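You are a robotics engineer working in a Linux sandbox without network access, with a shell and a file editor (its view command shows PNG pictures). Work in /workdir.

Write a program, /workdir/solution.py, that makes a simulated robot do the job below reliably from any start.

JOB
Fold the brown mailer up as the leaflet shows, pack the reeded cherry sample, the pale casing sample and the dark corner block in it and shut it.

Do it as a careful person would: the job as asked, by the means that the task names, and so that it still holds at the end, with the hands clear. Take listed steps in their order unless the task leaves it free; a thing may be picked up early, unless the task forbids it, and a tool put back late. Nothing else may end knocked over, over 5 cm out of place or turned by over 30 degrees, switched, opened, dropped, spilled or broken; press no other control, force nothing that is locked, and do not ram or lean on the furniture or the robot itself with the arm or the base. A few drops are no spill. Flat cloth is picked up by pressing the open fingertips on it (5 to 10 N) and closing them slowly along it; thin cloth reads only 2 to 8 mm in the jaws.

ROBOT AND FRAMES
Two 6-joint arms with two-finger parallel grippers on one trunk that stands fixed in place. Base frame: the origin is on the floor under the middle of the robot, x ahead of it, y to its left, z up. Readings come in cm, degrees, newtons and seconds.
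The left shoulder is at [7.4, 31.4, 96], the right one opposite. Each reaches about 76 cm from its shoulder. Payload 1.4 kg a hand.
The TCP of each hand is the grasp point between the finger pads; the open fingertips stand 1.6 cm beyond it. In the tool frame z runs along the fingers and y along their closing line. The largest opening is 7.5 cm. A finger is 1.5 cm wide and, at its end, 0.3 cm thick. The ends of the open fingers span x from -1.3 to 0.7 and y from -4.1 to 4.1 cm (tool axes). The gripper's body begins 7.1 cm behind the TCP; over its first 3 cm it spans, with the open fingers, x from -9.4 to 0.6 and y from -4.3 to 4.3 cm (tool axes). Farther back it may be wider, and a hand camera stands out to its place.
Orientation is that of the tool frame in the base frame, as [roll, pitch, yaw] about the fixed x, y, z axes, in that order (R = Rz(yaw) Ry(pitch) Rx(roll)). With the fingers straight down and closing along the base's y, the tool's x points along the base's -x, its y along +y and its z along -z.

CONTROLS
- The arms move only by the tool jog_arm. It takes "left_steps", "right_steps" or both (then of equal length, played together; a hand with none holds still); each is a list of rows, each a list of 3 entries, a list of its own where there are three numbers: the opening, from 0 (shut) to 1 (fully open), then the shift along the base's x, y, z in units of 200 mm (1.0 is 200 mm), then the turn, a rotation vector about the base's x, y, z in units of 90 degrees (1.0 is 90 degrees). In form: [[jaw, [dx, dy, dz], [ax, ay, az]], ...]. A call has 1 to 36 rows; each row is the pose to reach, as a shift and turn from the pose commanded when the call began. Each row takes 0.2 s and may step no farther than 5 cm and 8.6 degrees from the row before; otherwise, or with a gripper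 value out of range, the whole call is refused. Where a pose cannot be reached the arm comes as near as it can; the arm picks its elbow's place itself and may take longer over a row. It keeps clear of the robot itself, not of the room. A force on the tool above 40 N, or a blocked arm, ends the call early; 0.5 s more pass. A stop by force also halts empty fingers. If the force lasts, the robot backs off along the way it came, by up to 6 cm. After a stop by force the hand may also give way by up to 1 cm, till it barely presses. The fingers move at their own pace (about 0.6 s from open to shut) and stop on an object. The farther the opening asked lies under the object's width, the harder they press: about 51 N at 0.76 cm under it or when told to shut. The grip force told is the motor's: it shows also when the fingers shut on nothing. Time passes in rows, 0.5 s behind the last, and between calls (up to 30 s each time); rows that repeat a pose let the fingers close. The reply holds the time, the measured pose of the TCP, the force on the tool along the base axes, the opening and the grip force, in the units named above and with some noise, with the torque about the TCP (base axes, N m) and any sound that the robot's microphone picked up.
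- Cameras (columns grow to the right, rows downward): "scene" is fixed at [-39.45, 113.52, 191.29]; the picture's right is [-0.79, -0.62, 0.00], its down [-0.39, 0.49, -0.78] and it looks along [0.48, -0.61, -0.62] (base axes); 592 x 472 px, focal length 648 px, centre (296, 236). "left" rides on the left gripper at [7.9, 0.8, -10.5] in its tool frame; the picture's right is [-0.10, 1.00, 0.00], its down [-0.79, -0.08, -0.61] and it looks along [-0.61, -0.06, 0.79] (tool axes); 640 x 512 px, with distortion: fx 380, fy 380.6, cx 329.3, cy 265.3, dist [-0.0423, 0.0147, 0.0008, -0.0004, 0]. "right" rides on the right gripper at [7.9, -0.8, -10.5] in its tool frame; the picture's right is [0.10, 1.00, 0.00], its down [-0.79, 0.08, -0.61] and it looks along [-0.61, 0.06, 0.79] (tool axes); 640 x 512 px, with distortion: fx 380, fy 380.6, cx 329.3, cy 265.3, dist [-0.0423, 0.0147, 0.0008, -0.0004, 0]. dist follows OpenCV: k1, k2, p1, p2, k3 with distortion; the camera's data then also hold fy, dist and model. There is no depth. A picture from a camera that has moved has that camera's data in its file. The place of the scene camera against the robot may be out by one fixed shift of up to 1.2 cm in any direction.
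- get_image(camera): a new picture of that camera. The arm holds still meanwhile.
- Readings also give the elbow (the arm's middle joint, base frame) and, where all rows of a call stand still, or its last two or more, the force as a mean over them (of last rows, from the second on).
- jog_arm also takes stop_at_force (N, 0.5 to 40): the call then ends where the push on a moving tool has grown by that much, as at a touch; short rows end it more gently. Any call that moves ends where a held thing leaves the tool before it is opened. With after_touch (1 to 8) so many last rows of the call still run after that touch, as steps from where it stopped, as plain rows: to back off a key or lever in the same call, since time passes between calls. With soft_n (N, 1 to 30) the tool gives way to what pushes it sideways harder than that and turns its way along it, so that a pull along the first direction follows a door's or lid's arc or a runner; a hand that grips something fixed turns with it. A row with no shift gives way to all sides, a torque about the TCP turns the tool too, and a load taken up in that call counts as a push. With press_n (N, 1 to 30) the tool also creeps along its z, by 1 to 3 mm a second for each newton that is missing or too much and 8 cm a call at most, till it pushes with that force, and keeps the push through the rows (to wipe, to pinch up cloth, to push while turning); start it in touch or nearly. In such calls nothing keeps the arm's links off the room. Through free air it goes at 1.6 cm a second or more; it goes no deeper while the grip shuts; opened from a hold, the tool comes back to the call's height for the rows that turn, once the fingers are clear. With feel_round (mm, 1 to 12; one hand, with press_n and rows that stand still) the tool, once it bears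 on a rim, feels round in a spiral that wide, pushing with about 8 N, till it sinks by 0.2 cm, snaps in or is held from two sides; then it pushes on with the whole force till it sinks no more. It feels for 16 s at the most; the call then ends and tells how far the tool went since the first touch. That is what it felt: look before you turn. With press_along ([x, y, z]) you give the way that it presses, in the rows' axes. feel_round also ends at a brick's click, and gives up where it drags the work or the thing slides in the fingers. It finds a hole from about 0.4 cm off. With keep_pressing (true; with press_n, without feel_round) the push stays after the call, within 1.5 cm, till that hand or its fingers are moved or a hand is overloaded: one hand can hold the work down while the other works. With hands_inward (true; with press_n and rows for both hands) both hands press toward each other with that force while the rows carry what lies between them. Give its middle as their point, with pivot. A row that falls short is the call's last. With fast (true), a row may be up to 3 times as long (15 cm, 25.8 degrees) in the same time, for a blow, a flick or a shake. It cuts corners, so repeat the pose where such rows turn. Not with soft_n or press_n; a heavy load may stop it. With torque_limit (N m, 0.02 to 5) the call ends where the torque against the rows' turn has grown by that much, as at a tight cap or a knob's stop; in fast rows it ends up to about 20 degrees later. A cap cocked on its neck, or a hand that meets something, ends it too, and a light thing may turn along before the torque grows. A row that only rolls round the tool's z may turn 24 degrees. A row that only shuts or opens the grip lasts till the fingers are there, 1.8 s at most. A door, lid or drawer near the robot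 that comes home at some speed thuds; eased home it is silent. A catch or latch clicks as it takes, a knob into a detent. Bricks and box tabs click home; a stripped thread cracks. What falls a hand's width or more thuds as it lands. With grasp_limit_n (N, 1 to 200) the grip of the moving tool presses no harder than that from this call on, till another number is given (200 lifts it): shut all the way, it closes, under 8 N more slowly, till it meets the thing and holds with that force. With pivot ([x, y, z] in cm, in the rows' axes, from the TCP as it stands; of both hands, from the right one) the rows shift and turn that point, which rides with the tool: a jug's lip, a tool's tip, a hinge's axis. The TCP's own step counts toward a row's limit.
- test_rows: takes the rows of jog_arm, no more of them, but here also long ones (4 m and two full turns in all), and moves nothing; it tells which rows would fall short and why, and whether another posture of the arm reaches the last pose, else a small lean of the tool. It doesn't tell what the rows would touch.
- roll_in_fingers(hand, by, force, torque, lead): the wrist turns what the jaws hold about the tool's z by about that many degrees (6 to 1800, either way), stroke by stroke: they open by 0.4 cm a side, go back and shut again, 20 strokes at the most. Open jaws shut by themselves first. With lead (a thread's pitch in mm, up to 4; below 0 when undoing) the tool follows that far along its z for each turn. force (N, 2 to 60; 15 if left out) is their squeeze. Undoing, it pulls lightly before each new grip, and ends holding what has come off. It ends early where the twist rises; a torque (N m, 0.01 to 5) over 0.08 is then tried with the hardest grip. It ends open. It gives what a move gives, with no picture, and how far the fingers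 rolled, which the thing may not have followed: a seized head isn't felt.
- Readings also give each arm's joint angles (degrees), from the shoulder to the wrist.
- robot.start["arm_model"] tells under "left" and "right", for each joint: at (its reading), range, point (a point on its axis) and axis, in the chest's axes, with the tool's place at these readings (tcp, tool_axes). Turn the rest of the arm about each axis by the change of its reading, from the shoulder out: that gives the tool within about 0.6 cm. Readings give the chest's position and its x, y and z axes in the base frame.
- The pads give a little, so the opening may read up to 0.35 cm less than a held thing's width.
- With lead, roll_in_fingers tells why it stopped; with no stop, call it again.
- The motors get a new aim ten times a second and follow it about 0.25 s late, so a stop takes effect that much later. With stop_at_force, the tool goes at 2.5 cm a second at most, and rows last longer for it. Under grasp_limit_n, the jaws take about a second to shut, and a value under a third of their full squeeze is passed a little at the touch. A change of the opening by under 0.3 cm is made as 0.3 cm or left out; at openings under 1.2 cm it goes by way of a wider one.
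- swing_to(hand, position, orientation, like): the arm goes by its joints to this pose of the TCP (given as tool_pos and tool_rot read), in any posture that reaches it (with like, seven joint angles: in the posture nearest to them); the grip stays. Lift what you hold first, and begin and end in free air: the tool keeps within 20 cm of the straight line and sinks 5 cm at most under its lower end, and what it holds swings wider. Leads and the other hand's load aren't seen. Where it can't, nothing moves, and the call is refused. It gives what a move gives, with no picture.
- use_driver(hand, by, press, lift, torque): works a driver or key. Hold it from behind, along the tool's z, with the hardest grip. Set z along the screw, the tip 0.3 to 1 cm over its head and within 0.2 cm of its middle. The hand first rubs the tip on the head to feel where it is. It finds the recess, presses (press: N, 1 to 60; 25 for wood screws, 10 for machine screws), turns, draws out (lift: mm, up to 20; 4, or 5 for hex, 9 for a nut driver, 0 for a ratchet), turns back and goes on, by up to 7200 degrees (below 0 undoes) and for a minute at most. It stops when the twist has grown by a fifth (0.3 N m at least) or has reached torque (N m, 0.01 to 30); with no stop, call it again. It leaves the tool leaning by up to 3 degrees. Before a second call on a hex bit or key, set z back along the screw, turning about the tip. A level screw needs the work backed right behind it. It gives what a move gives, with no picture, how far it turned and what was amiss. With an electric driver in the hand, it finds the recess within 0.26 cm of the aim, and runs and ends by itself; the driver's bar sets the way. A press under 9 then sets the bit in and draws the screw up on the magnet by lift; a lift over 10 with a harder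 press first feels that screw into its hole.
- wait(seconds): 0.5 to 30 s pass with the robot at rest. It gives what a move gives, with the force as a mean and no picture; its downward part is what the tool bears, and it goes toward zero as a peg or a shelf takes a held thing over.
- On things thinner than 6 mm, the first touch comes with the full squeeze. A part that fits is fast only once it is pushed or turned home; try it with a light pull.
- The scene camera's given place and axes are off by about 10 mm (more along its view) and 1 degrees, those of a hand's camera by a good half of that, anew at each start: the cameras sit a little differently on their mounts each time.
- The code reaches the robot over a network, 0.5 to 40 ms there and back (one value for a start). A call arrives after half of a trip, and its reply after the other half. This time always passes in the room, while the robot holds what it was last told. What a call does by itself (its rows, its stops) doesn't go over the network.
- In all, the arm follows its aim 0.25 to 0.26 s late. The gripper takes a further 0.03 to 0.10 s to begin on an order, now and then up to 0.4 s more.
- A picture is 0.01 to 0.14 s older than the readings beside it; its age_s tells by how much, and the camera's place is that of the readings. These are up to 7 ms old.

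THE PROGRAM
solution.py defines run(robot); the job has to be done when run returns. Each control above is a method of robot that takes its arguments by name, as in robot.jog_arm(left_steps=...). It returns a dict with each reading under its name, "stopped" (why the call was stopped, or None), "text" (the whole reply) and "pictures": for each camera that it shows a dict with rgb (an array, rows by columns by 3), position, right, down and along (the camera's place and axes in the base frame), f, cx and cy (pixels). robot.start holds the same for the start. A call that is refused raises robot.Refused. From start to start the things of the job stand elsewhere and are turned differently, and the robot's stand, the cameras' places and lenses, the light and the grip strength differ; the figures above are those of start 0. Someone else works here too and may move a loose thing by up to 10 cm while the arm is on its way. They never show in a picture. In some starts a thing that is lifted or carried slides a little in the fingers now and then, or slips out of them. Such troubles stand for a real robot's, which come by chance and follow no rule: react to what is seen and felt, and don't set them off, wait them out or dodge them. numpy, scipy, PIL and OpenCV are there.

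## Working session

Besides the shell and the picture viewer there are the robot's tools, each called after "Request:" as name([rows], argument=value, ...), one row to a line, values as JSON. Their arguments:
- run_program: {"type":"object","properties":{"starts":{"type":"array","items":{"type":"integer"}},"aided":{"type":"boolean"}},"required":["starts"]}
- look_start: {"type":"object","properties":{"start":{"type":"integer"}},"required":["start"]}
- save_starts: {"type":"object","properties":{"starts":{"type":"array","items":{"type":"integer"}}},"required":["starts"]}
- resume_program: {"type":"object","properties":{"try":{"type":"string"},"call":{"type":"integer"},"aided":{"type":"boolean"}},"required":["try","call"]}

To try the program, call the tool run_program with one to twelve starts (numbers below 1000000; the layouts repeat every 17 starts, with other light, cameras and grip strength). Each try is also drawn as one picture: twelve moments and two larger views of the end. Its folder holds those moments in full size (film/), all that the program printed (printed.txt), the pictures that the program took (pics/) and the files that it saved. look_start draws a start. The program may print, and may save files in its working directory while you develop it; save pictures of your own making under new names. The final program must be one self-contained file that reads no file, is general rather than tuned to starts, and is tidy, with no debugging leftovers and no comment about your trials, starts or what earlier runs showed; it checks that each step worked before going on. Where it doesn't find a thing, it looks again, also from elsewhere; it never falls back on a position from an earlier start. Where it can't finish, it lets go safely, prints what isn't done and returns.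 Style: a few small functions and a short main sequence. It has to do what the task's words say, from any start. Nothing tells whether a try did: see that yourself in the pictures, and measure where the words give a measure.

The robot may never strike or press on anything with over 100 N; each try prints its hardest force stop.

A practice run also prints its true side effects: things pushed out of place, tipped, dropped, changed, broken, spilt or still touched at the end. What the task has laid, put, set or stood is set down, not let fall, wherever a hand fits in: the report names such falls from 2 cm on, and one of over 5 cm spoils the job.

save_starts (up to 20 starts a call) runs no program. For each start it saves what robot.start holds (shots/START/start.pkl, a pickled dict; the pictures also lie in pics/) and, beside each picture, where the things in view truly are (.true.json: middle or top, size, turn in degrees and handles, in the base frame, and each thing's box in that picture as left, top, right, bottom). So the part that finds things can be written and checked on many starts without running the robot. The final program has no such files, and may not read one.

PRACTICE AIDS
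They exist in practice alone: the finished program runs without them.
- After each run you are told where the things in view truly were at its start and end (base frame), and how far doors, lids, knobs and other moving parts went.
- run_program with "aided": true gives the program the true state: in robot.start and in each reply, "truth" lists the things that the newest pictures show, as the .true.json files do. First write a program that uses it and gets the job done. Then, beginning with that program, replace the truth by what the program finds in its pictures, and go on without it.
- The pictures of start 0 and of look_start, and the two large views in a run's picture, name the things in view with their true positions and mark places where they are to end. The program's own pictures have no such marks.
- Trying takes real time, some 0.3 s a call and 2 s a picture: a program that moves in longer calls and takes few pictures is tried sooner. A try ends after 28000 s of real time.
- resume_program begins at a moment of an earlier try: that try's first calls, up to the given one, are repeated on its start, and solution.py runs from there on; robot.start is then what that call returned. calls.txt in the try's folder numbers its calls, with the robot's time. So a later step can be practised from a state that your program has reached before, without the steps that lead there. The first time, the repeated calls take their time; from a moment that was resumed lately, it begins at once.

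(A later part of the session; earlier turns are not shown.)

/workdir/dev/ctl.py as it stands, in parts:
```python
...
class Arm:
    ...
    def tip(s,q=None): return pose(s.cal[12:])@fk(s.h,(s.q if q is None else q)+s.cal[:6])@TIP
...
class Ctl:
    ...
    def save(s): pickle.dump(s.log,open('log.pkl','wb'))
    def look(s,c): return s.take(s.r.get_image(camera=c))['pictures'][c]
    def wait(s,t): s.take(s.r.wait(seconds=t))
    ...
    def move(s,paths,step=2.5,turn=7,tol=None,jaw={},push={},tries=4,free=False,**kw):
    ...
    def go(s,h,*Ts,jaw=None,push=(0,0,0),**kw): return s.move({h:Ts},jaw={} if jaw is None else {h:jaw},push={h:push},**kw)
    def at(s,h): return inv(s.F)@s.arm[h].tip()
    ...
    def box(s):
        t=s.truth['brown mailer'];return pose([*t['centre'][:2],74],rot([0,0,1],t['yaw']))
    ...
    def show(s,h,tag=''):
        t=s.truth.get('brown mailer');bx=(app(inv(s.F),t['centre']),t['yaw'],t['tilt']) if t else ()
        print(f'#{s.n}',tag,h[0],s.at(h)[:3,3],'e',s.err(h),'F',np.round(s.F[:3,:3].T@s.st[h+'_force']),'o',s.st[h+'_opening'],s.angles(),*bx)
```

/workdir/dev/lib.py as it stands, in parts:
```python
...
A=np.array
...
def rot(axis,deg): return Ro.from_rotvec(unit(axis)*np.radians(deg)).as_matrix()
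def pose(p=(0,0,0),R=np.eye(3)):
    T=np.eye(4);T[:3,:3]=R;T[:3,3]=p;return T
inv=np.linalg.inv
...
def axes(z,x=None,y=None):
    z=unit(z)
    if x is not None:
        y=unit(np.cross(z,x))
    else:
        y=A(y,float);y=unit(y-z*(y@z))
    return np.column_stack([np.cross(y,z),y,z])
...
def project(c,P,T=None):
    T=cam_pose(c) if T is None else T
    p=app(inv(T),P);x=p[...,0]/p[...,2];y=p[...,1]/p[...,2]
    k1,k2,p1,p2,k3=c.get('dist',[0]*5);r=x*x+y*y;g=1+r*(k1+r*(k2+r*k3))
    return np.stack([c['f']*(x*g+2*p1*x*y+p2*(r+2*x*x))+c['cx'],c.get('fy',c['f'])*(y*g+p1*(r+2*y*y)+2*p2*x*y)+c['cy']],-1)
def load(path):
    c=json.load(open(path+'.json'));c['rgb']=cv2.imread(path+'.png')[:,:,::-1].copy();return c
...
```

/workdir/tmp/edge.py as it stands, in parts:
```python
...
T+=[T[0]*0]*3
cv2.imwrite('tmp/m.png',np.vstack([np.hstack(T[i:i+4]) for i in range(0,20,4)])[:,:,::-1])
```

```bash
cd /workdir; head -8 runs/016_start16/printed.txt; cat > tmp/lg.py <<'E'
import sys; sys.path.insert(0,'dev')
from ctl import *
import glob
cal=pickle.load(open('dev/cal.pkl','rb'))
F=pose([41.6,-4.5,74],rot([0,0,1],-86))
run,lo,hi=sys.argv[1],int(sys.argv[2]),int(sys.argv[3])
L=pickle.load(open(glob.glob(f'runs/{run}_*/log.pkl')[0],'rb'))
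for l in L:
    if lo<=l['n']<=hi:
        o=[]
        for h in H:
            T=inv(F)@Arm(h,cal[16,h]).tip(l['q'][h]);o+=[T[:3,3],np.round(F[:3,:3].T@l['st'][h+'_force'])]
        print(l['n'],l['st']['t'],*o,' '.join(f"{''.join(w[0] for w in t['name'].split()[2:])}={t['now']}" for t in l['truth'] or [] if abs(t.get('now',0))>2))
E
python tmp/lg.py 016 11 56; sed -n 38,42p runs/016_start16/calls.txt | cut -c1-400
```

```text
#5  l [-5.41 -0.88 -0.07] e [-0.41 -0.88 -0.37] F [-3. -3. 15.] o 0.0  [0.  0.  0.1] -86.0 0
   9 lift [22.43 -0.    2.28] [22.75  2.53] riw=4 row=6 rwt=4
   10 tilt [21.25 -0.22  4.06] [21.86  5.16] riw=8 row=14 rwt=9
   11 in [19.73 -0.2   2.74] [22.1   4.57] riw=8 row=12 rwt=9
#16 pinch r [18.55 -0.03  6.24] e [-0.05 -0.03 -0.05] F [-2.  2. -3.] o 0.2 lbe=2 lfe=2 low=2 riw=1 row=31 rwt=2 [0.11 0.19 0.4 ] -84.0 2
#19 at 35 r [18.54 -0.08  6.19] e [-0.05 -0.08 -0.09] F [-4. -3. -5.] o 0.2 lbe=2 lfe=2 low=2 riw=1 row=31 rwt=2 [0.11 0.19 0.4 ] -84.0 2
#20   open r [18.9  -0.12  6.45] e [ 0.3  -0.12  0.17] F [-0. -0. -2.] o 7.51 lbe=1 lfe=1 low=1 riw=2 row=17 rwt=2 [0.11 0.19 0.1 ] -84.0 0
#21   back r [19.24  0.03  6.6 ] e [0.34 0.03 0.78] F [-3. -4.  2.] o 7.51 lbe=1 lfe=1 low=1 riw=2 row=17 rwt=2 [0.11 0.19 0.1 ] -84.0 0
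11 22.5 [-5.47 -0.81 -0.04] [-0. -0. 15.] [18.4  -0.74  4.56] [ 1. -5.  1.] riw=8.0 rwt=8.7 row=11.5
12 23.8 [-5.41 -0.77 -0.  ] [-1. -0. 15.] [18.74 -0.08  5.27] [-2.  1. -3.] riw=5.3 rwt=6.2 row=25.3
13 24.6 [-5.39 -0.77 -0.  ] [-0. -0. 13.] [18.52 -0.06  5.52] [-3. -3.  0.] riw=2.6 rwt=4.0 row=29.2
14 25.5 [-5.37 -0.76  0.04] [-1. -0. 17.] [18.5   0.04  6.05] [-5. -4. -4.] rwt=2.6 row=30.4
15 26.5 [-5.36 -0.76  0.05] [-2. -0. 16.] [18.53  0.03  6.1 ] [-4.  0. -3.] rwt=2.5 row=30.6
16 27.4 [-5.33 -0.74  0.07] [-1. -1. 17.] [18.55 -0.03  6.24] [-2.  2. -3.] row=30.7
17 27.4 [-5.33 -0.74  0.07] [-1. -1. 17.] [18.55 -0.03  6.24] [-2.  2. -3.] row=30.7
18 29.3 [-5.32 -0.75  0.05] [-0. -1. 15.] [18.56 -0.11  6.12] [-1.  3. -4.] row=30.8
19 30.2 [-5.31 -0.75  0.06] [-0. -1. 17.] [18.54 -0.08  6.19] [-4. -3. -5.] row=30.6
20 31.4 [-5.32 -0.78 -0.01] [-1. -1. 14.] [18.9  -0.12  6.45] [-0. -0. -2.] riw=2.3 rwt=2.3 row=17.2
21 32.1 [-5.32 -0.78 -0.01] [-0.  0. 14.] [19.24  0.03  6.6 ] [-3. -4.  2.] rwt=2.1 row=17.2
22 42.6 [-5.32 -0.78 -0.02] [-0.  0. 15.] [19.25  0.05  6.59] [-3. -3.  1.] rwt=2.1 row=17.1
23 43.4 [-5.32 -0.78 -0.02] [-1.  0. 15.] [19.13 -0.09  6.31] [ 1.  1. -0.] row=16.2
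24 44.5 [-5.32 -0.77 -0.02] [ 0. -1. 16.] [19.25 -0.08  6.06] [ 0. -1.  0.] row=33.7
25 46.3 [-5.31 -0.76 -0.01] [-0.  0. 15.] [18.01 -0.08  7.69] [ 3.  5. -2.] rwt=2.5 row=41.3
26 47.3 [-5.32 -0.76 -0.01] [-1. -0. 14.] [17.87 -0.05  7.77] [ 3. -2. -2.] rwt=2.4 row=42.1
27 48.2 [-5.31 -0.74 -0.01] [-0.  0. 13.] [17.59  0.06  7.95] [ 1. -6. -0.] row=45.4
28 49.2 [-5.31 -0.74 -0.01] [-1.  0. 14.] [17.58  0.07  7.92] [ 4. -0.  3.] row=45.4
29 50.1 [-5.31 -0.74 -0.01] [-2.  0. 14.] [17.56  0.09  7.9 ] [4. 0. 3.] row=45.4
30 51.4 [-5.31 -0.74 -0.01] [-1. -0. 15.] [16.82 -0.13  7.92] [ 2.  3. -1.] riw=2.5 rwt=2.8 row=28.8
31 52.3 [-5.32 -0.75 -0.02] [-1. -2. 13.] [18.28  0.04  6.25] [-3. -6.  1.] row=21.0
32 62.9 [-5.31 -0.74 -0.01] [ 0.  0. 15.] [18.36  0.1   6.25] [-2. -3.  1.] row=21.0
33 63.6 [-5.31 -0.74 -0.01] [-1.  0. 14.] [18.39  0.05  6.25] [-1. -1.  0.] row=21.0
34 64.9 [-5.32 -0.74 -0.02] [-1. -1. 15.] [18.5   0.1   5.89] [-1. -4.  1.] riw=-2.8 row=36.3
35 66.6 [-5.3  -0.72 -0.03] [-0. -1. 13.] [14.95  0.24  9.15] [ 2.  4. -1.] row=60.4
36 67.6 [-5.3  -0.73 -0.03] [-1. -1. 15.] [14.99  0.16  9.16] [ 1.  4. -4.] row=60.5
37 68.5 [-5.3  -0.73 -0.03] [-1.  0. 15.] [15.09  0.16  9.19] [ 1.  2. -4.] row=60.5
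38 69.5 [-5.3  -0.73 -0.03] [-1.  0. 15.] [15.13  0.15  9.2 ] [-1.  0. -4.] row=60.4
39 70.4 [-5.29 -0.72  0.  ] [-1. -0. 16.] [15.15  0.18  9.35] [-1. -2. -6.] row=60.0
40 71.2 [-4.87 -0.02  0.64] [1. 0. 1.] [15.06  0.15  9.37] [ 1.  3. -1.] riw=2.2 rwt=2.5 row=40.8
41 72.3 [-4.92 -0.06  0.62] [-0.  0.  1.] [17.57 -0.1   7.68] [-2. -5.  2.] row=30.4
42 73.3 [-4.92 -0.07  0.61] [-1.  0.  1.] [19.07 -0.06  5.83] [-3. -6.  2.] row=30.4
43 83.8 [-4.96 -0.15  0.54] [-1.  0.  2.] [19.17 -0.    5.78] [-2. -3.  2.] row=30.4
44 84.6 [-4.96 -0.15  0.54] [0. 0. 0.] [18.93 -0.06  5.84] [ 2.  2. -1.] row=30.4
45 85.8 [-4.97 -0.16  0.53] [-0. -0.  1.] [18.9  -0.08  5.74] [ 0. -0.  1.] row=30.7
46 88.6 [-4.94 -0.13  0.59] [-1.  1.  3.] [10.39  0.24 11.09] [ 3. -6.  1.] riw=4.3 rwt=5.3 row=81.1
47 89.6 [-4.95 -0.1   0.59] [-0.  1.  2.] [10.21  0.28 11.09] [-0.  5.  5.] riw=4.3 rwt=5.3 row=81.1
48 90.5 [-4.99 -0.01  0.6 ] [-1.  1.  2.] [10.13  0.24 11.07] [1. 0. 5.] riw=4.1 rwt=5.3 row=81.3
49 91.5 [-5.05  0.1   0.59] [1. 1. 1.] [10.03  0.23 11.08] [-0.  1.  6.] riw=3.9 rwt=5.3 row=81.5
50 92.4 [-5.04  0.11  0.59] [-0.  1.  1.] [ 9.98  0.2  11.05] [1. 1. 5.] riw=3.8 rwt=5.3 row=81.6
51 93.7 [-5.06  0.09  0.58] [0. 0. 1.] [ 9.46 -0.59 10.04] [ 1. -2.  1.] riw=2.2 rwt=2.3 row=52.9
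52 94.8 [-5.07  0.07  0.56] [ 0. -1.  1.] [11.86 -0.44 10.  ] [-1.  5.  0.] row=42.5
53 96.0 [-5.07  0.05  0.55] [-0.  0.  1.] [14.5  -0.43  9.15] [-0.  1.  2.] row=42.5
54 97.2 [-5.08  0.04  0.55] [ 0. -1.  0.] [16.75 -0.22  7.74] [-1. -1. -0.] row=42.5
55 107.7 [-5.12 -0.02  0.5 ] [1. 0. 1.] [16.79 -0.17  7.72] [-1. -3.  1.] row=42.5
56 108.4 [-5.12 -0.02  0.49] [ 0. -0.  1.] [17.01 -0.28  7.27] [-2. -2.  1.] row=42.5
38 69.5 s jog_arm
39 70.4 s jog_arm
40 71.2 s jog_arm
41 72.3 s jog_arm
42 73.3 s jog_arm
```

View /workdir/runs/016_start16/film.png

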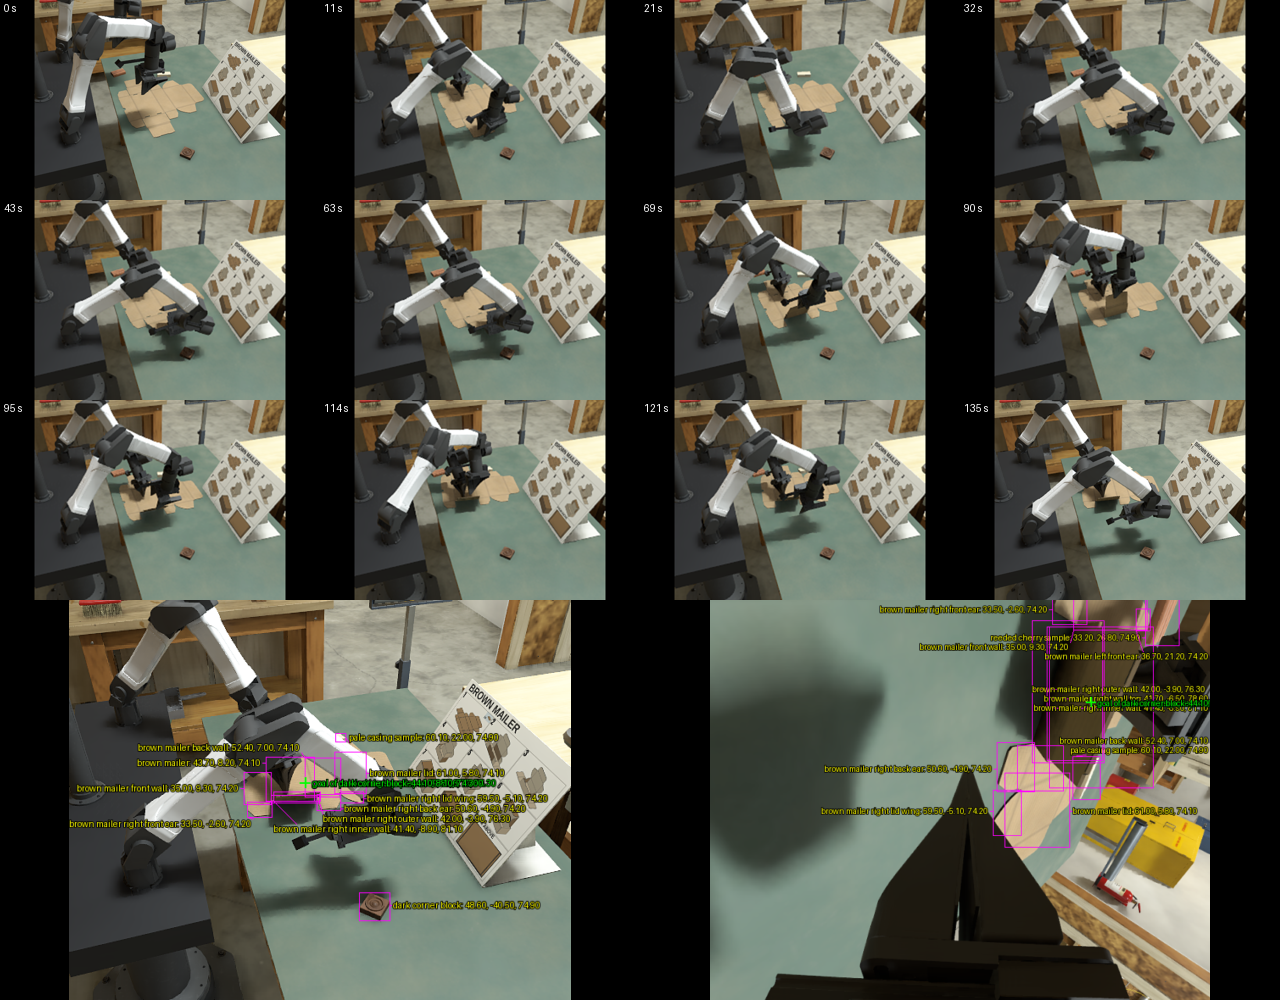

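```bash
cd /workdir
cat > solution.py <<'E'
import sys; sys.path.insert(0,'/workdir/dev')
from ctl import *
def run(robot):
    b=Ctl(robot,16);b.F=b.box()
    RL=axes([.7,.2,-1],x=[-1,-.3,0])
    b.move({'left':[pose([-5,0,6],RL)],'right':[pose([23,0,8],axes([-.1,0,-1],x=[0,-1,0]))]},jaw={'left':0,'right':0})
    b.go('left',pose([-5,0,.8],RL),tol=.2);b.go('left',pose([-5,0,.3],RL),push=[0,0,-12])
    jaw=.6;x0=23
    R0=axes([0,0,-1],x=[0,-1,0]);sg=-np.sign(R0[0,1])
    def end():
        a=np.radians(np.cumsum([b.truth['right '+k]['now'] for k in('outer wall','wall top','inner wall')]));L=A([6.29,.7,6.18])
        return A([9.83+L@np.cos(a),.15+L@np.sin(a)])
    cx,roll,yaw=-.54,-33,14
    off=pose([-cx,sg*jaw*3.75,0])
    P=lambda x,z,tilt=7,r=0,yw=0:pose([x,0,z],rot([0,1,0],tilt)@rot([0,0,1],yw)@rot([1,0,0],-r)@R0)@off
    for i in range(4):
        f=4;r0=6
        b.go('right',P(x0+2.5,4),P(x0+.8,1,r=r0,yw=yaw),jaw=jaw,free=True)
        b.go('right',P(x0+.8,-.4,r=r0,yw=yaw),step=.3,push=[0,0,-.5]);z=(b.at('right')@inv(off))[2,3]
        b.go('right',P(x0,z-.25,r=r0,yw=yaw),step=.2,push=[-f,0,-.5])
        b.go('right',P(x0-.3,2.5,r=r0,yw=yaw),step=.3,push=[-f,0,0])
        b.go('right',P(x0-.3,2.5,r=roll,yw=yaw),P(x0-.3,2.5,25,r=roll,yw=-8),P(x0-1,4,55,r=roll,yw=-8),turn=4,push=[-f,0,0])
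        b.go('right',P(x0-4,3,55),step=.5);print('in',end())
        if end()[1]>2: break
    Rt=lambda el:axes([-np.cos(np.radians(el)),0,-np.sin(np.radians(el))],x=[0,-1,0])
    d=lambda a:A([np.cos(np.radians(a)),0,np.sin(np.radians(a))])
    def G(a,c=0,r=3.7,el=None): return pose(A([9.83,0,.15])+6.29*d(a)+.7*d(a+c/2)+r*d(a+c),Rt(a+c if el is None else el))
    b.go('right',G(30,el=38),step=.5);b.go('right',G(35),jaw=0,grasp_limit_n=25)
    def sweep(a0,c0,a1,c1,**kw): b.go('right',*[G(a0+(a1-a0)*s,c0+(c1-c0)*s) for s in np.linspace(0,1,7)],step=1.5,**kw);b.show('right',f'{a1} {c1}')
    sweep(35,0,45,0);sweep(45,0,45,60);sweep(45,60,35,25);b.go('right',G(35,25),jaw=.6);b.show('right','open');b.go('right',G(35,25),jaw=0)
    sweep(35,25,75,-45);b.go('right',G(75,-45),jaw=.2);b.go('right',G(45,-5),jaw=1);b.show('right','open')
    b.go('right',G(45,0,10),G(75,0,10,el=70),pose([13,0,16],Rt(70)),jaw=1);b.show('right','free')
    b.go('right',pose([11,0,8],Rt(70)),pose([14.5,0,3],Rt(70)),pose([15,0,.4],Rt(70)),jaw=0,push=[0,0,-8]);b.show('right','flat');b.wait(3)
    b.go('right',pose([13,0,5],Rt(70)),pose([13,0,16],Rt(70)));b.show('right','free')
    a=b.truth['right outer wall']['now'];c=b.truth['right wall top']['now']+b.truth['right inner wall']['now']
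    b.go('right',pose([26,0,14],Rt(45)),pose([26,0,3.5],Rt(30)),pose([19,0,2.5],Rt(30)),jaw=0);b.show('right','under')
    def O(a,el,r=5): return pose(A([9.83,0,.15])+r*d(a)-.3*d(a+90),Rt(el))
    b.go('right',O(35,28),O(50,28),O(70,35),O(90,50),O(105,65),step=1,push=[-3,0,-2]);b.show('right','105')
    b.go('right',O(115,70),step=1,push=[-2,0,-6]);b.show('right','115')
    b.go('left',pose([-12,0,6],RL),pose([-22,0,12],RL));b.show('right','left off')
    for a in (135,150,165,178):
        b.go('right',O(a,85),step=.7,push=[0,0,-7],tol=.2);b.show('right',a);b.look('left')
    b.go('right',*[O(a,a-70) for a in (160,140,120,100)],O(80,30),pose([22,0,8],Rt(30)),step=1);b.show('right','free')
    b.save()
E
```

```text
(no output)
```

Request:
run_program(starts=[16], aided=true)

```text
start 16: the program ran to its end; ended at 76 s after 42 calls; force stops 0; side effects: none; picture: runs/017_start16/film.png
truly, at the start (base frame, cm): brown mailer middle [41.6, -4.5, 74.1], turned -86.0 degrees; reeded cherry sample middle [33.2, 26.8, 74.9], turned 104.0 degrees; brown mailer inside top [42.0, -4.5, 74.3], turned -86.0 degrees; pale casing sample middle [57.8, 17.8, 74.9], turned -105.0 degrees; dark corner block middle [48.6, -40.5, 74.9], turned -137.0 degrees; brown mailer right front ear middle [33.8, -17.1, 74.1], turned to -0.0 degrees (shut 90.0, open 0.0); brown mailer right outer wall middle [42.5, -17.5, 74.1], turned to -0.0 degrees (shut 90.0, open 0.0); brown mailer right wall top middle [42.8, -20.9, 74.1], turned to 0.0 degrees (shut 90.0, open 0.0); brown mailer right inner wall middle [43.1, -24.4, 74.1], turned to 0.0 degrees (shut 90.0, open 0.0); brown mailer front wall middle [32.8, -5.2, 74.1], turned to 0.0 degrees (shut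 90.0, open 0.0); brown mailer right back ear middle [51.1, -15.8, 74.1], turned to 0.0 degrees (shut 90.0, open 0.0); brown mailer left front ear middle [32.0, 6.8, 74.1], turned to -0.0 degrees (shut 90.0, open 0.0); brown mailer left inner wall middle [40.1, 15.4, 74.1], turned to 0.0 degrees (shut 90.0, open 0.0); brown mailer left wall top middle [40.3, 11.9, 74.1], turned to 0.0 degrees (shut 90.0, open 0.0); brown mailer left outer wall middle [40.6, 8.5, 74.1], turned to -0.0 degrees (shut 90.0, open 0.0); brown mailer back wall middle [50.4, -3.8, 74.1], turned to -0.0 degrees (shut 90.0, open 0.0)
truly, at the end (base frame, cm): brown mailer middle [41.5, -4.3, 74.1], turned -85.0 degrees; reeded cherry sample middle [33.2, 26.8, 74.9], turned 104.0 degrees; brown mailer inside top [41.9, -4.3, 74.3], turned -85.0 degrees; pale casing sample middle [57.8, 17.8, 74.9], turned -105.0 degrees; dark corner block middle [48.6, -40.5, 74.9], turned -137.0 degrees; brown mailer right inner wall middle [43.1, -24.0, 75.8], turned to 0.6 degrees (shut 90.0, open 0.0); brown mailer right wall top middle [42.8, -20.6, 75.3], turned to -0.4 degrees (shut 90.0, open 0.0); brown mailer left inner wall middle [39.8, 15.5, 74.2], turned to -0.0 degrees (shut 90.0, open 0.0); brown mailer left wall top middle [40.1, 12.1, 74.2], turned to -0.0 degrees (shut 90.0, open 0.0); brown mailer right outer wall middle [42.6, -17.2, 74.7], turned to 9.6 degrees (shut 90.0, open 0.0); brown mailer left outer wall middle [40.4, 8.7, 74.2], turned to 0.0 degrees (shut 90.0, open 0.0); brown mailer right back ear middle [51.1, -15.5, 74.2], turned to 0.0 degrees (shut 90.0, open 0.0); brown mailer right front ear middle [33.8, -17.0, 74.2], turned to 0.0 degrees (shut 90.0, open 0.0); brown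 mailer left front ear middle [31.8, 6.9, 74.2], turned to 0.0 degrees (shut 90.0, open 0.0); brown mailer left back ear middle [49.1, 8.4, 74.2], turned to 0.0 degrees (shut 90.0, open 0.0); brown mailer right lid wing middle [59.8, -13.8, 74.2], turned to 0.1 degrees (shut 90.0, open 0.0)
truly, parts that move: brown mailer right front ear turns from 90 (shut) to 0 (open) degrees: -0 at the start, -0 to -0 on the way, 0 at the end; brown mailer right outer wall turns from 90 (shut) to 0 (open) degrees: -0 at the start, -0 to 64.1 on the way, 9.6 at the end; brown mailer right wall top turns from 90 (shut) to 0 (open) degrees: 0 at the start, -16.7 to 35.2 on the way, -0.4 at the end; brown mailer right inner wall turns from 90 (shut) to 0 (open) degrees: 0 at the start, -14.2 to 25.4 on the way, 0.6 at the end; brown mailer front wall turns from 90 (shut) to 0 (open) degrees: 0 at the start, 0 to 0 on the way, 0 at the end; brown mailer right back ear turns from 90 (shut) to 0 (open) degrees: 0 at the start, 0 to 0 on the way, 0 at the end; brown mailer left front ear turns from 90 (shut) to 0 (open) degrees: -0 at the start, -0 to -0 on the way, 0 at the end; brown mailer left inner wall turns from 90 (shut) to 0 (open) degrees: 0 at the start, 0 to 0 on the way, -0 at the end
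in [22.14  4.41]
#13 45 0 r [17.96 -0.07  7.14] e [ 0.58 -0.07 -0.57] F [ 2.  4. -1.] o 0.24 riw=4 row=36 rwt=6 [0.  0.  0.1] -85.0 0
#14 45 60 r [13.51 -0.04  8.95] e [ 0.01 -0.04  0.1 ] F [ 4. -6. -0.] o 0.24 riw=25 row=43 rwt=35 [0.01 0.1  0.1 ] -85.0 0
#15 35 25 r [17.59 -0.06  7.27] e [ 0.29 -0.06 -0.21] F [-0. -4. -1.] o 0.24 riw=11 row=31 rwt=18 [0.  0.  0.1] -85.0 0
#16 open r [17.34  0.05  7.41] e [ 0.04  0.05 -0.06] F [ 0.  1. -0.] o 4.49 riw=10 row=24 rwt=16 [0.  0.  0.1] -85.0 0
#18 75 -45 r [16.29 -0.03  8.44] e [ 1.2  -0.03 -0.2 ] F [ 1. -5.  3.] o 0.24 riw=-14 row=64 rwt=-17 [0.  0.  0.1] -85.0 0
#20 open r [17.56 -0.25  7.26] e [-0.07 -0.25 -0.18] F [-1.  1. -1.] o 7.45 riw=1 row=28 rwt=2 [0.  0.  0.1] -85.0 0
#21 free r [12.97 -0.1  15.68] e [-0.03 -0.1  -0.32] F [-1.  5.  1.] o 7.45 riw=1 row=28 rwt=2 [0.  0.  0.1] -85.0 0
#22 flat r [15.57 -0.98  0.26] e [ 0.57 -0.98 -0.14] F [ 0. -4. 12.] o 2.55 riw=1 [0.  0.  0.1] -85.0 0
#24 free r [13.07 -0.12 15.84] e [ 0.07 -0.12 -0.16] F [-0. -1. -3.] o 0.0 riw=1 row=9 [0.  0.  0.1] -85.0 0
#25 under r [19.04 -0.11  2.34] e [ 0.04 -0.11 -0.16] F [ 3.  4. -3.] o 0.0 riw=1 row=9 [0.  0.  0.1] -85.0 0
#26 105 r [ 7.74 -0.45  4.93] e [-1.08 -0.45 -0.13] F [-0.  3. -2.] o 0.0 riw=1 row=9 [0.  0.  0.1] -85.0 0
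#27 115 r [ 7.86 -0.71  4.08] e [-0.13 -0.71 -0.73] F [ 1. -3. -1.] o 0.0 riw=1 row=9 [0.  0.  0.1] -85.0 0
#28 left off r [ 7.82 -0.7   4.09] e [-0.17 -0.7  -0.72] F [ 0. -2.  0.] o 0.0 riw=1 row=10 [-0.21 -0.09  0.1 ] -85.0 0
#33 135 r [ 6.55 -0.03  3.99] e [ 0.04 -0.02  0.09] F [-3.  5. -1.] o 0.0 riw=1 row=10 [-0.21 -0.09  0.1 ] -85.0 0
#36 150 r [ 5.79 -0.04  2.9 ] e [ 0.14 -0.04 -0.01] F [ 2. -5.  1.] o 0.0 riw=1 row=10 [-0.21 -0.09  0.1 ] -85.0 0
#38 165 r [ 5.21 -0.03  1.67] e [ 0.13 -0.02 -0.06] F [ 1. -5.  1.] o 0.0 riw=1 row=10 [-0.21 -0.09  0.1 ] -85.0 0
#40 178 r [ 4.83 -0.09  0.66] e [-0.02 -0.09  0.03] F [-0.  1.  1.] o 0.0 riw=1 row=10 [-0.21 -0.09  0.1 ] -85.0 0
#42 free r [22.06  1.    9.68] e [0.06 1.   1.68] F [-3. -4. -0.] o 0.0 riw=1 row=10 [-0.21 -0.09  0.1 ] -85.0 0
```

```bash
cd /workdir
cat > tmp/top.py <<'E'
import sys; sys.path.insert(0,'dev')
from lib import *
T=[]
for s in range(17):
    c=load(f'shots/{s}/pics/000_scene');k=2.3
    xs=100-np.arange(int(100*k))/k;ys=80-np.arange(int(165*k))/k
    P=np.stack([*np.meshgrid(xs,ys,indexing='ij'),np.full((len(xs),len(ys)),74.)],-1)
    u=project(c,P).astype(np.float32);im=cv2.remap(c['rgb'],u[...,0],u[...,1],cv2.INTER_LINEAR)[:,:,::-1].copy()
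    px=lambda x,y:(int((80-y)*k),int((100-x)*k))
    for y in(-50,0,50): cv2.line(im,px(0,y),px(100,y),(255,255,255),1)
    for x in(20,40,60): cv2.line(im,px(x,80),px(x,-85),(255,255,255),1)
    for t in json.load(open(f'shots/{s}/pics/000_scene.true.json'))['things']:
        if 'mailer' not in t['name']: cv2.circle(im,px(*t['centre'][:2]),8,(0,0,255),2)
    cv2.putText(im,str(s),(5,20),0,.7,(0,255,255),2);T.append(im)
while len(T)%4:T.append(T[0]*0)
cv2.imwrite('tmp/m.png',np.vstack([np.hstack(T[i:i+4]) for i in range(0,len(T),4)]))
E
python tmp/top.py
```

```text
(no output)
```

View /workdir/tmp/m.png

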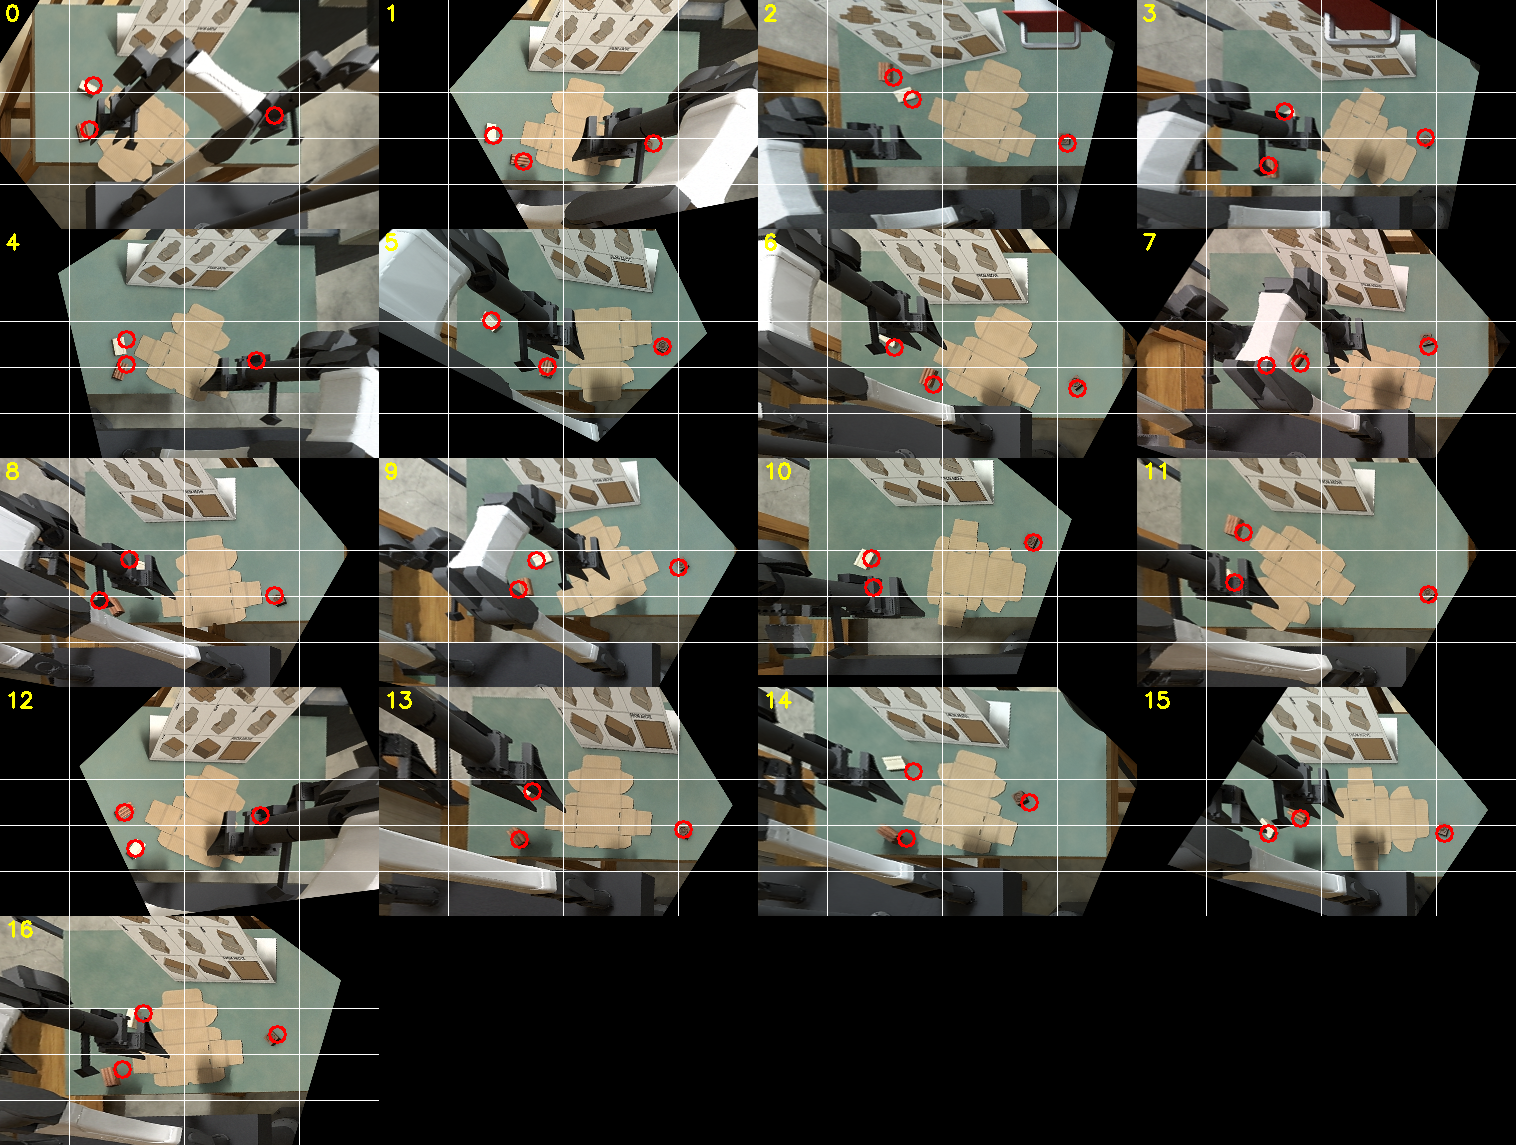

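```bash
cd /workdir; cat > tmp/cmp.py <<'E'
import sys; sys.path.insert(0,'dev')
from ctl import *
cal=pickle.load(open('dev/cal.pkl','rb'))
F=pose([41.6,-4.5,74],rot([0,0,1],-86))
L=pickle.load(open(f'runs/013_start16/log.pkl','rb'));a=Arm('right',cal[16,'right'])
for l in L[3:35]:
    T=inv(F)@a.tip(l['q']['right']);o=l['st']['right_opening'];y=T[:3,1]*np.sign(T[0,1]);t={t['name']:t for t in l['truth']}
    if T[2,3]<1: print(l['n'],T[:3,3]+y*o/2,o,np.round(F[:3,:3].T@l['st']['right_force'],1),t['brown mailer']['centre'],t['brown mailer right inner wall']['centre'],l['st']['right_joint angles'])
E
python tmp/cmp.py; python - <<'E'
import pickle
d=pickle.load(open('/workdir/shots/16/start.pkl','rb'));print([k for k in d]);print(d['text'][:1500])
E
```

```text
5 [23.72 -0.05 -0.28] 4.45 [0.3 2.4 3.3] [41.6, -4.5, 74.1] [43.1, -24.4, 74.2] [3.3, 43.3, 0.0, 97.6, 35.0, 84.1, 1.4]
6 [23.27 -0.04 -0.3 ] 4.49 [2.8 0.4 3.2] [41.6, -4.5, 74.1] [43.1, -24.4, 74.2] [4.2, 43.3, 0.0, 97.6, 34.9, 84.5, 2.3]
9 [23.71 -0.27 -0.34] 4.45 [-0.1  0.9  4. ] [41.6, -4.5, 74.1] [43.1, -24.4, 74.3] [3.3, 43.2, 0.0, 98.0, 35.0, 84.0, 1.3]
10 [23.16 -0.25 -0.33] 4.49 [ 3.6 -4.7  4.6] [41.6, -4.5, 74.1] [43.1, -24.4, 74.2] [4.1, 43.2, 0.0, 97.9, 34.9, 84.1, 2.4]
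13 [23.66  0.01 -0.28] 4.45 [-0.2  3.   2.7] [41.6, -4.5, 74.1] [43.1, -24.3, 74.2] [3.3, 43.2, 0.0, 97.8, 34.8, 83.9, 1.4]
14 [22.84  0.02 -0.29] 4.49 [3.8 2.6 2.7] [41.6, -4.5, 74.1] [43.1, -24.3, 74.2] [4.5, 43.2, 0.0, 97.8, 34.6, 83.9, 2.5]
17 [23.62 -0.57 -0.31] 4.45 [-0.3 -3.6  4.8] [41.6, -4.5, 74.1] [43.1, -24.3, 74.2] [3.4, 43.3, 0.0, 98.0, 35.6, 84.0, 1.4]
18 [22.68 -0.43 -0.28] 4.49 [ 2.2 -5.2  5.2] [41.6, -4.5, 74.1] [43.1, -24.3, 74.2] [4.5, 43.4, 0.0, 97.7, 35.6, 83.5, 2.9]
21 [23.67 -0.2  -0.28] 4.45 [0.1 0.6 2.3] [41.6, -4.5, 74.1] [43.1, -24.3, 74.2] [3.3, 43.1, 0.0, 97.9, 35.0, 84.0, 1.5]
22 [22.49 -0.12 -0.26] 4.52 [ 5.  -1.7  3.5] [41.6, -4.5, 74.1] [43.1, -24.3, 74.2] [4.2, 43.2, 0.0, 97.7, 35.0, 82.2, 2.6]
25 [23.72 -0.27 -0.34] 4.45 [-0.1 -1.3  6. ] [41.6, -4.5, 74.1] [43.1, -24.3, 74.2] [3.4, 43.2, 0.0, 98.0, 35.1, 84.1, 1.1]
26 [22.56 -0.2  -0.33] 4.49 [ 5.8 -1.8  4.6] [41.6, -4.5, 74.1] [43.1, -24.3, 74.2] [4.5, 43.2, 0.0, 97.9, 34.8, 83.1, 2.9]
29 [23.64 -0.32 -0.33] 4.45 [-0.4  0.2  5.5] [41.6, -4.5, 74.1] [43.1, -24.3, 74.2] [3.5, 43.1, 0.0, 98.2, 34.9, 84.1, 1.3]
30 [22.39 -0.26 -0.31] 4.52 [ 7.9 -4.1  4.8] [41.6, -4.5, 74.1] [43.1, -24.3, 74.2] [4.4, 43.3, 0.0, 97.7, 35.2, 82.2, 2.6]
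33 [23.52 -0.19 -0.3 ] 4.45 [-0.4 -0.9  4.2] [41.6, -4.5, 74.1] [43.1, -24.3, 74.2] [3.5, 43.1, 0.0, 98.1, 34.7, 84.0, 1.4]
34 [22.51 -0.09 -0.26] 4.49 [2.6 0.1 4.1] [41.6, -4.5, 74.1] [43.1, -24.3, 74.2] [4.4, 43.4, 0.0, 97.4, 35.2, 82.7, 2.6]
['stopped', 'text', 't', 'left_tool_pos', 'left_tool_rot', 'left_force', 'left_moment', 'left_opening', 'left_grip_force', 'left_joint angles', 'left_elbow', 'right_tool_pos', 'right_tool_rot', 'right_force', 'right_moment', 'right_opening', 'right_grip_force', 'right_joint angles', 'right_elbow', 'chest position', 'chest axes', 'pictures', 'arm_model']
t: 0.0
left_tool_pos: [30.05, 15.04, 99.98]
left_tool_rot: [-179.8, 1.0, 179.9]
left_force: [-0.1, 0.2, 0.4]
left_moment: [-0.01, 0.01, 0.0]
left_opening: 7.51
left_grip_force: 0.0
left_joint angles: [27.8, 10.0, 0.0, 89.0, 80.0, 90.3, 27.7]
left_elbow: [11.82, 26.91, 122.01]
right_tool_pos: [35.42, -17.31, 95.31]
right_tool_rot: [179.4, 0.3, -179.9]
right_force: [0.0, 0.1, 0.6]
right_moment: [0.01, -0.02, 0.04]
right_opening: 7.51
right_grip_force: 0.1
right_joint angles: [20.4, 19.4, 0.0, 87.9, 72.2, 89.5, 20.3]
right_elbow: [16.12, -26.2, 120.92]
chest position: [-0.01, -0.01, 95.99]
chest axes: [[1.0, -0.0004, 0.0], [0.0004, 1.0, 0.0], [0.0, 0.0, 1.0]]
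```

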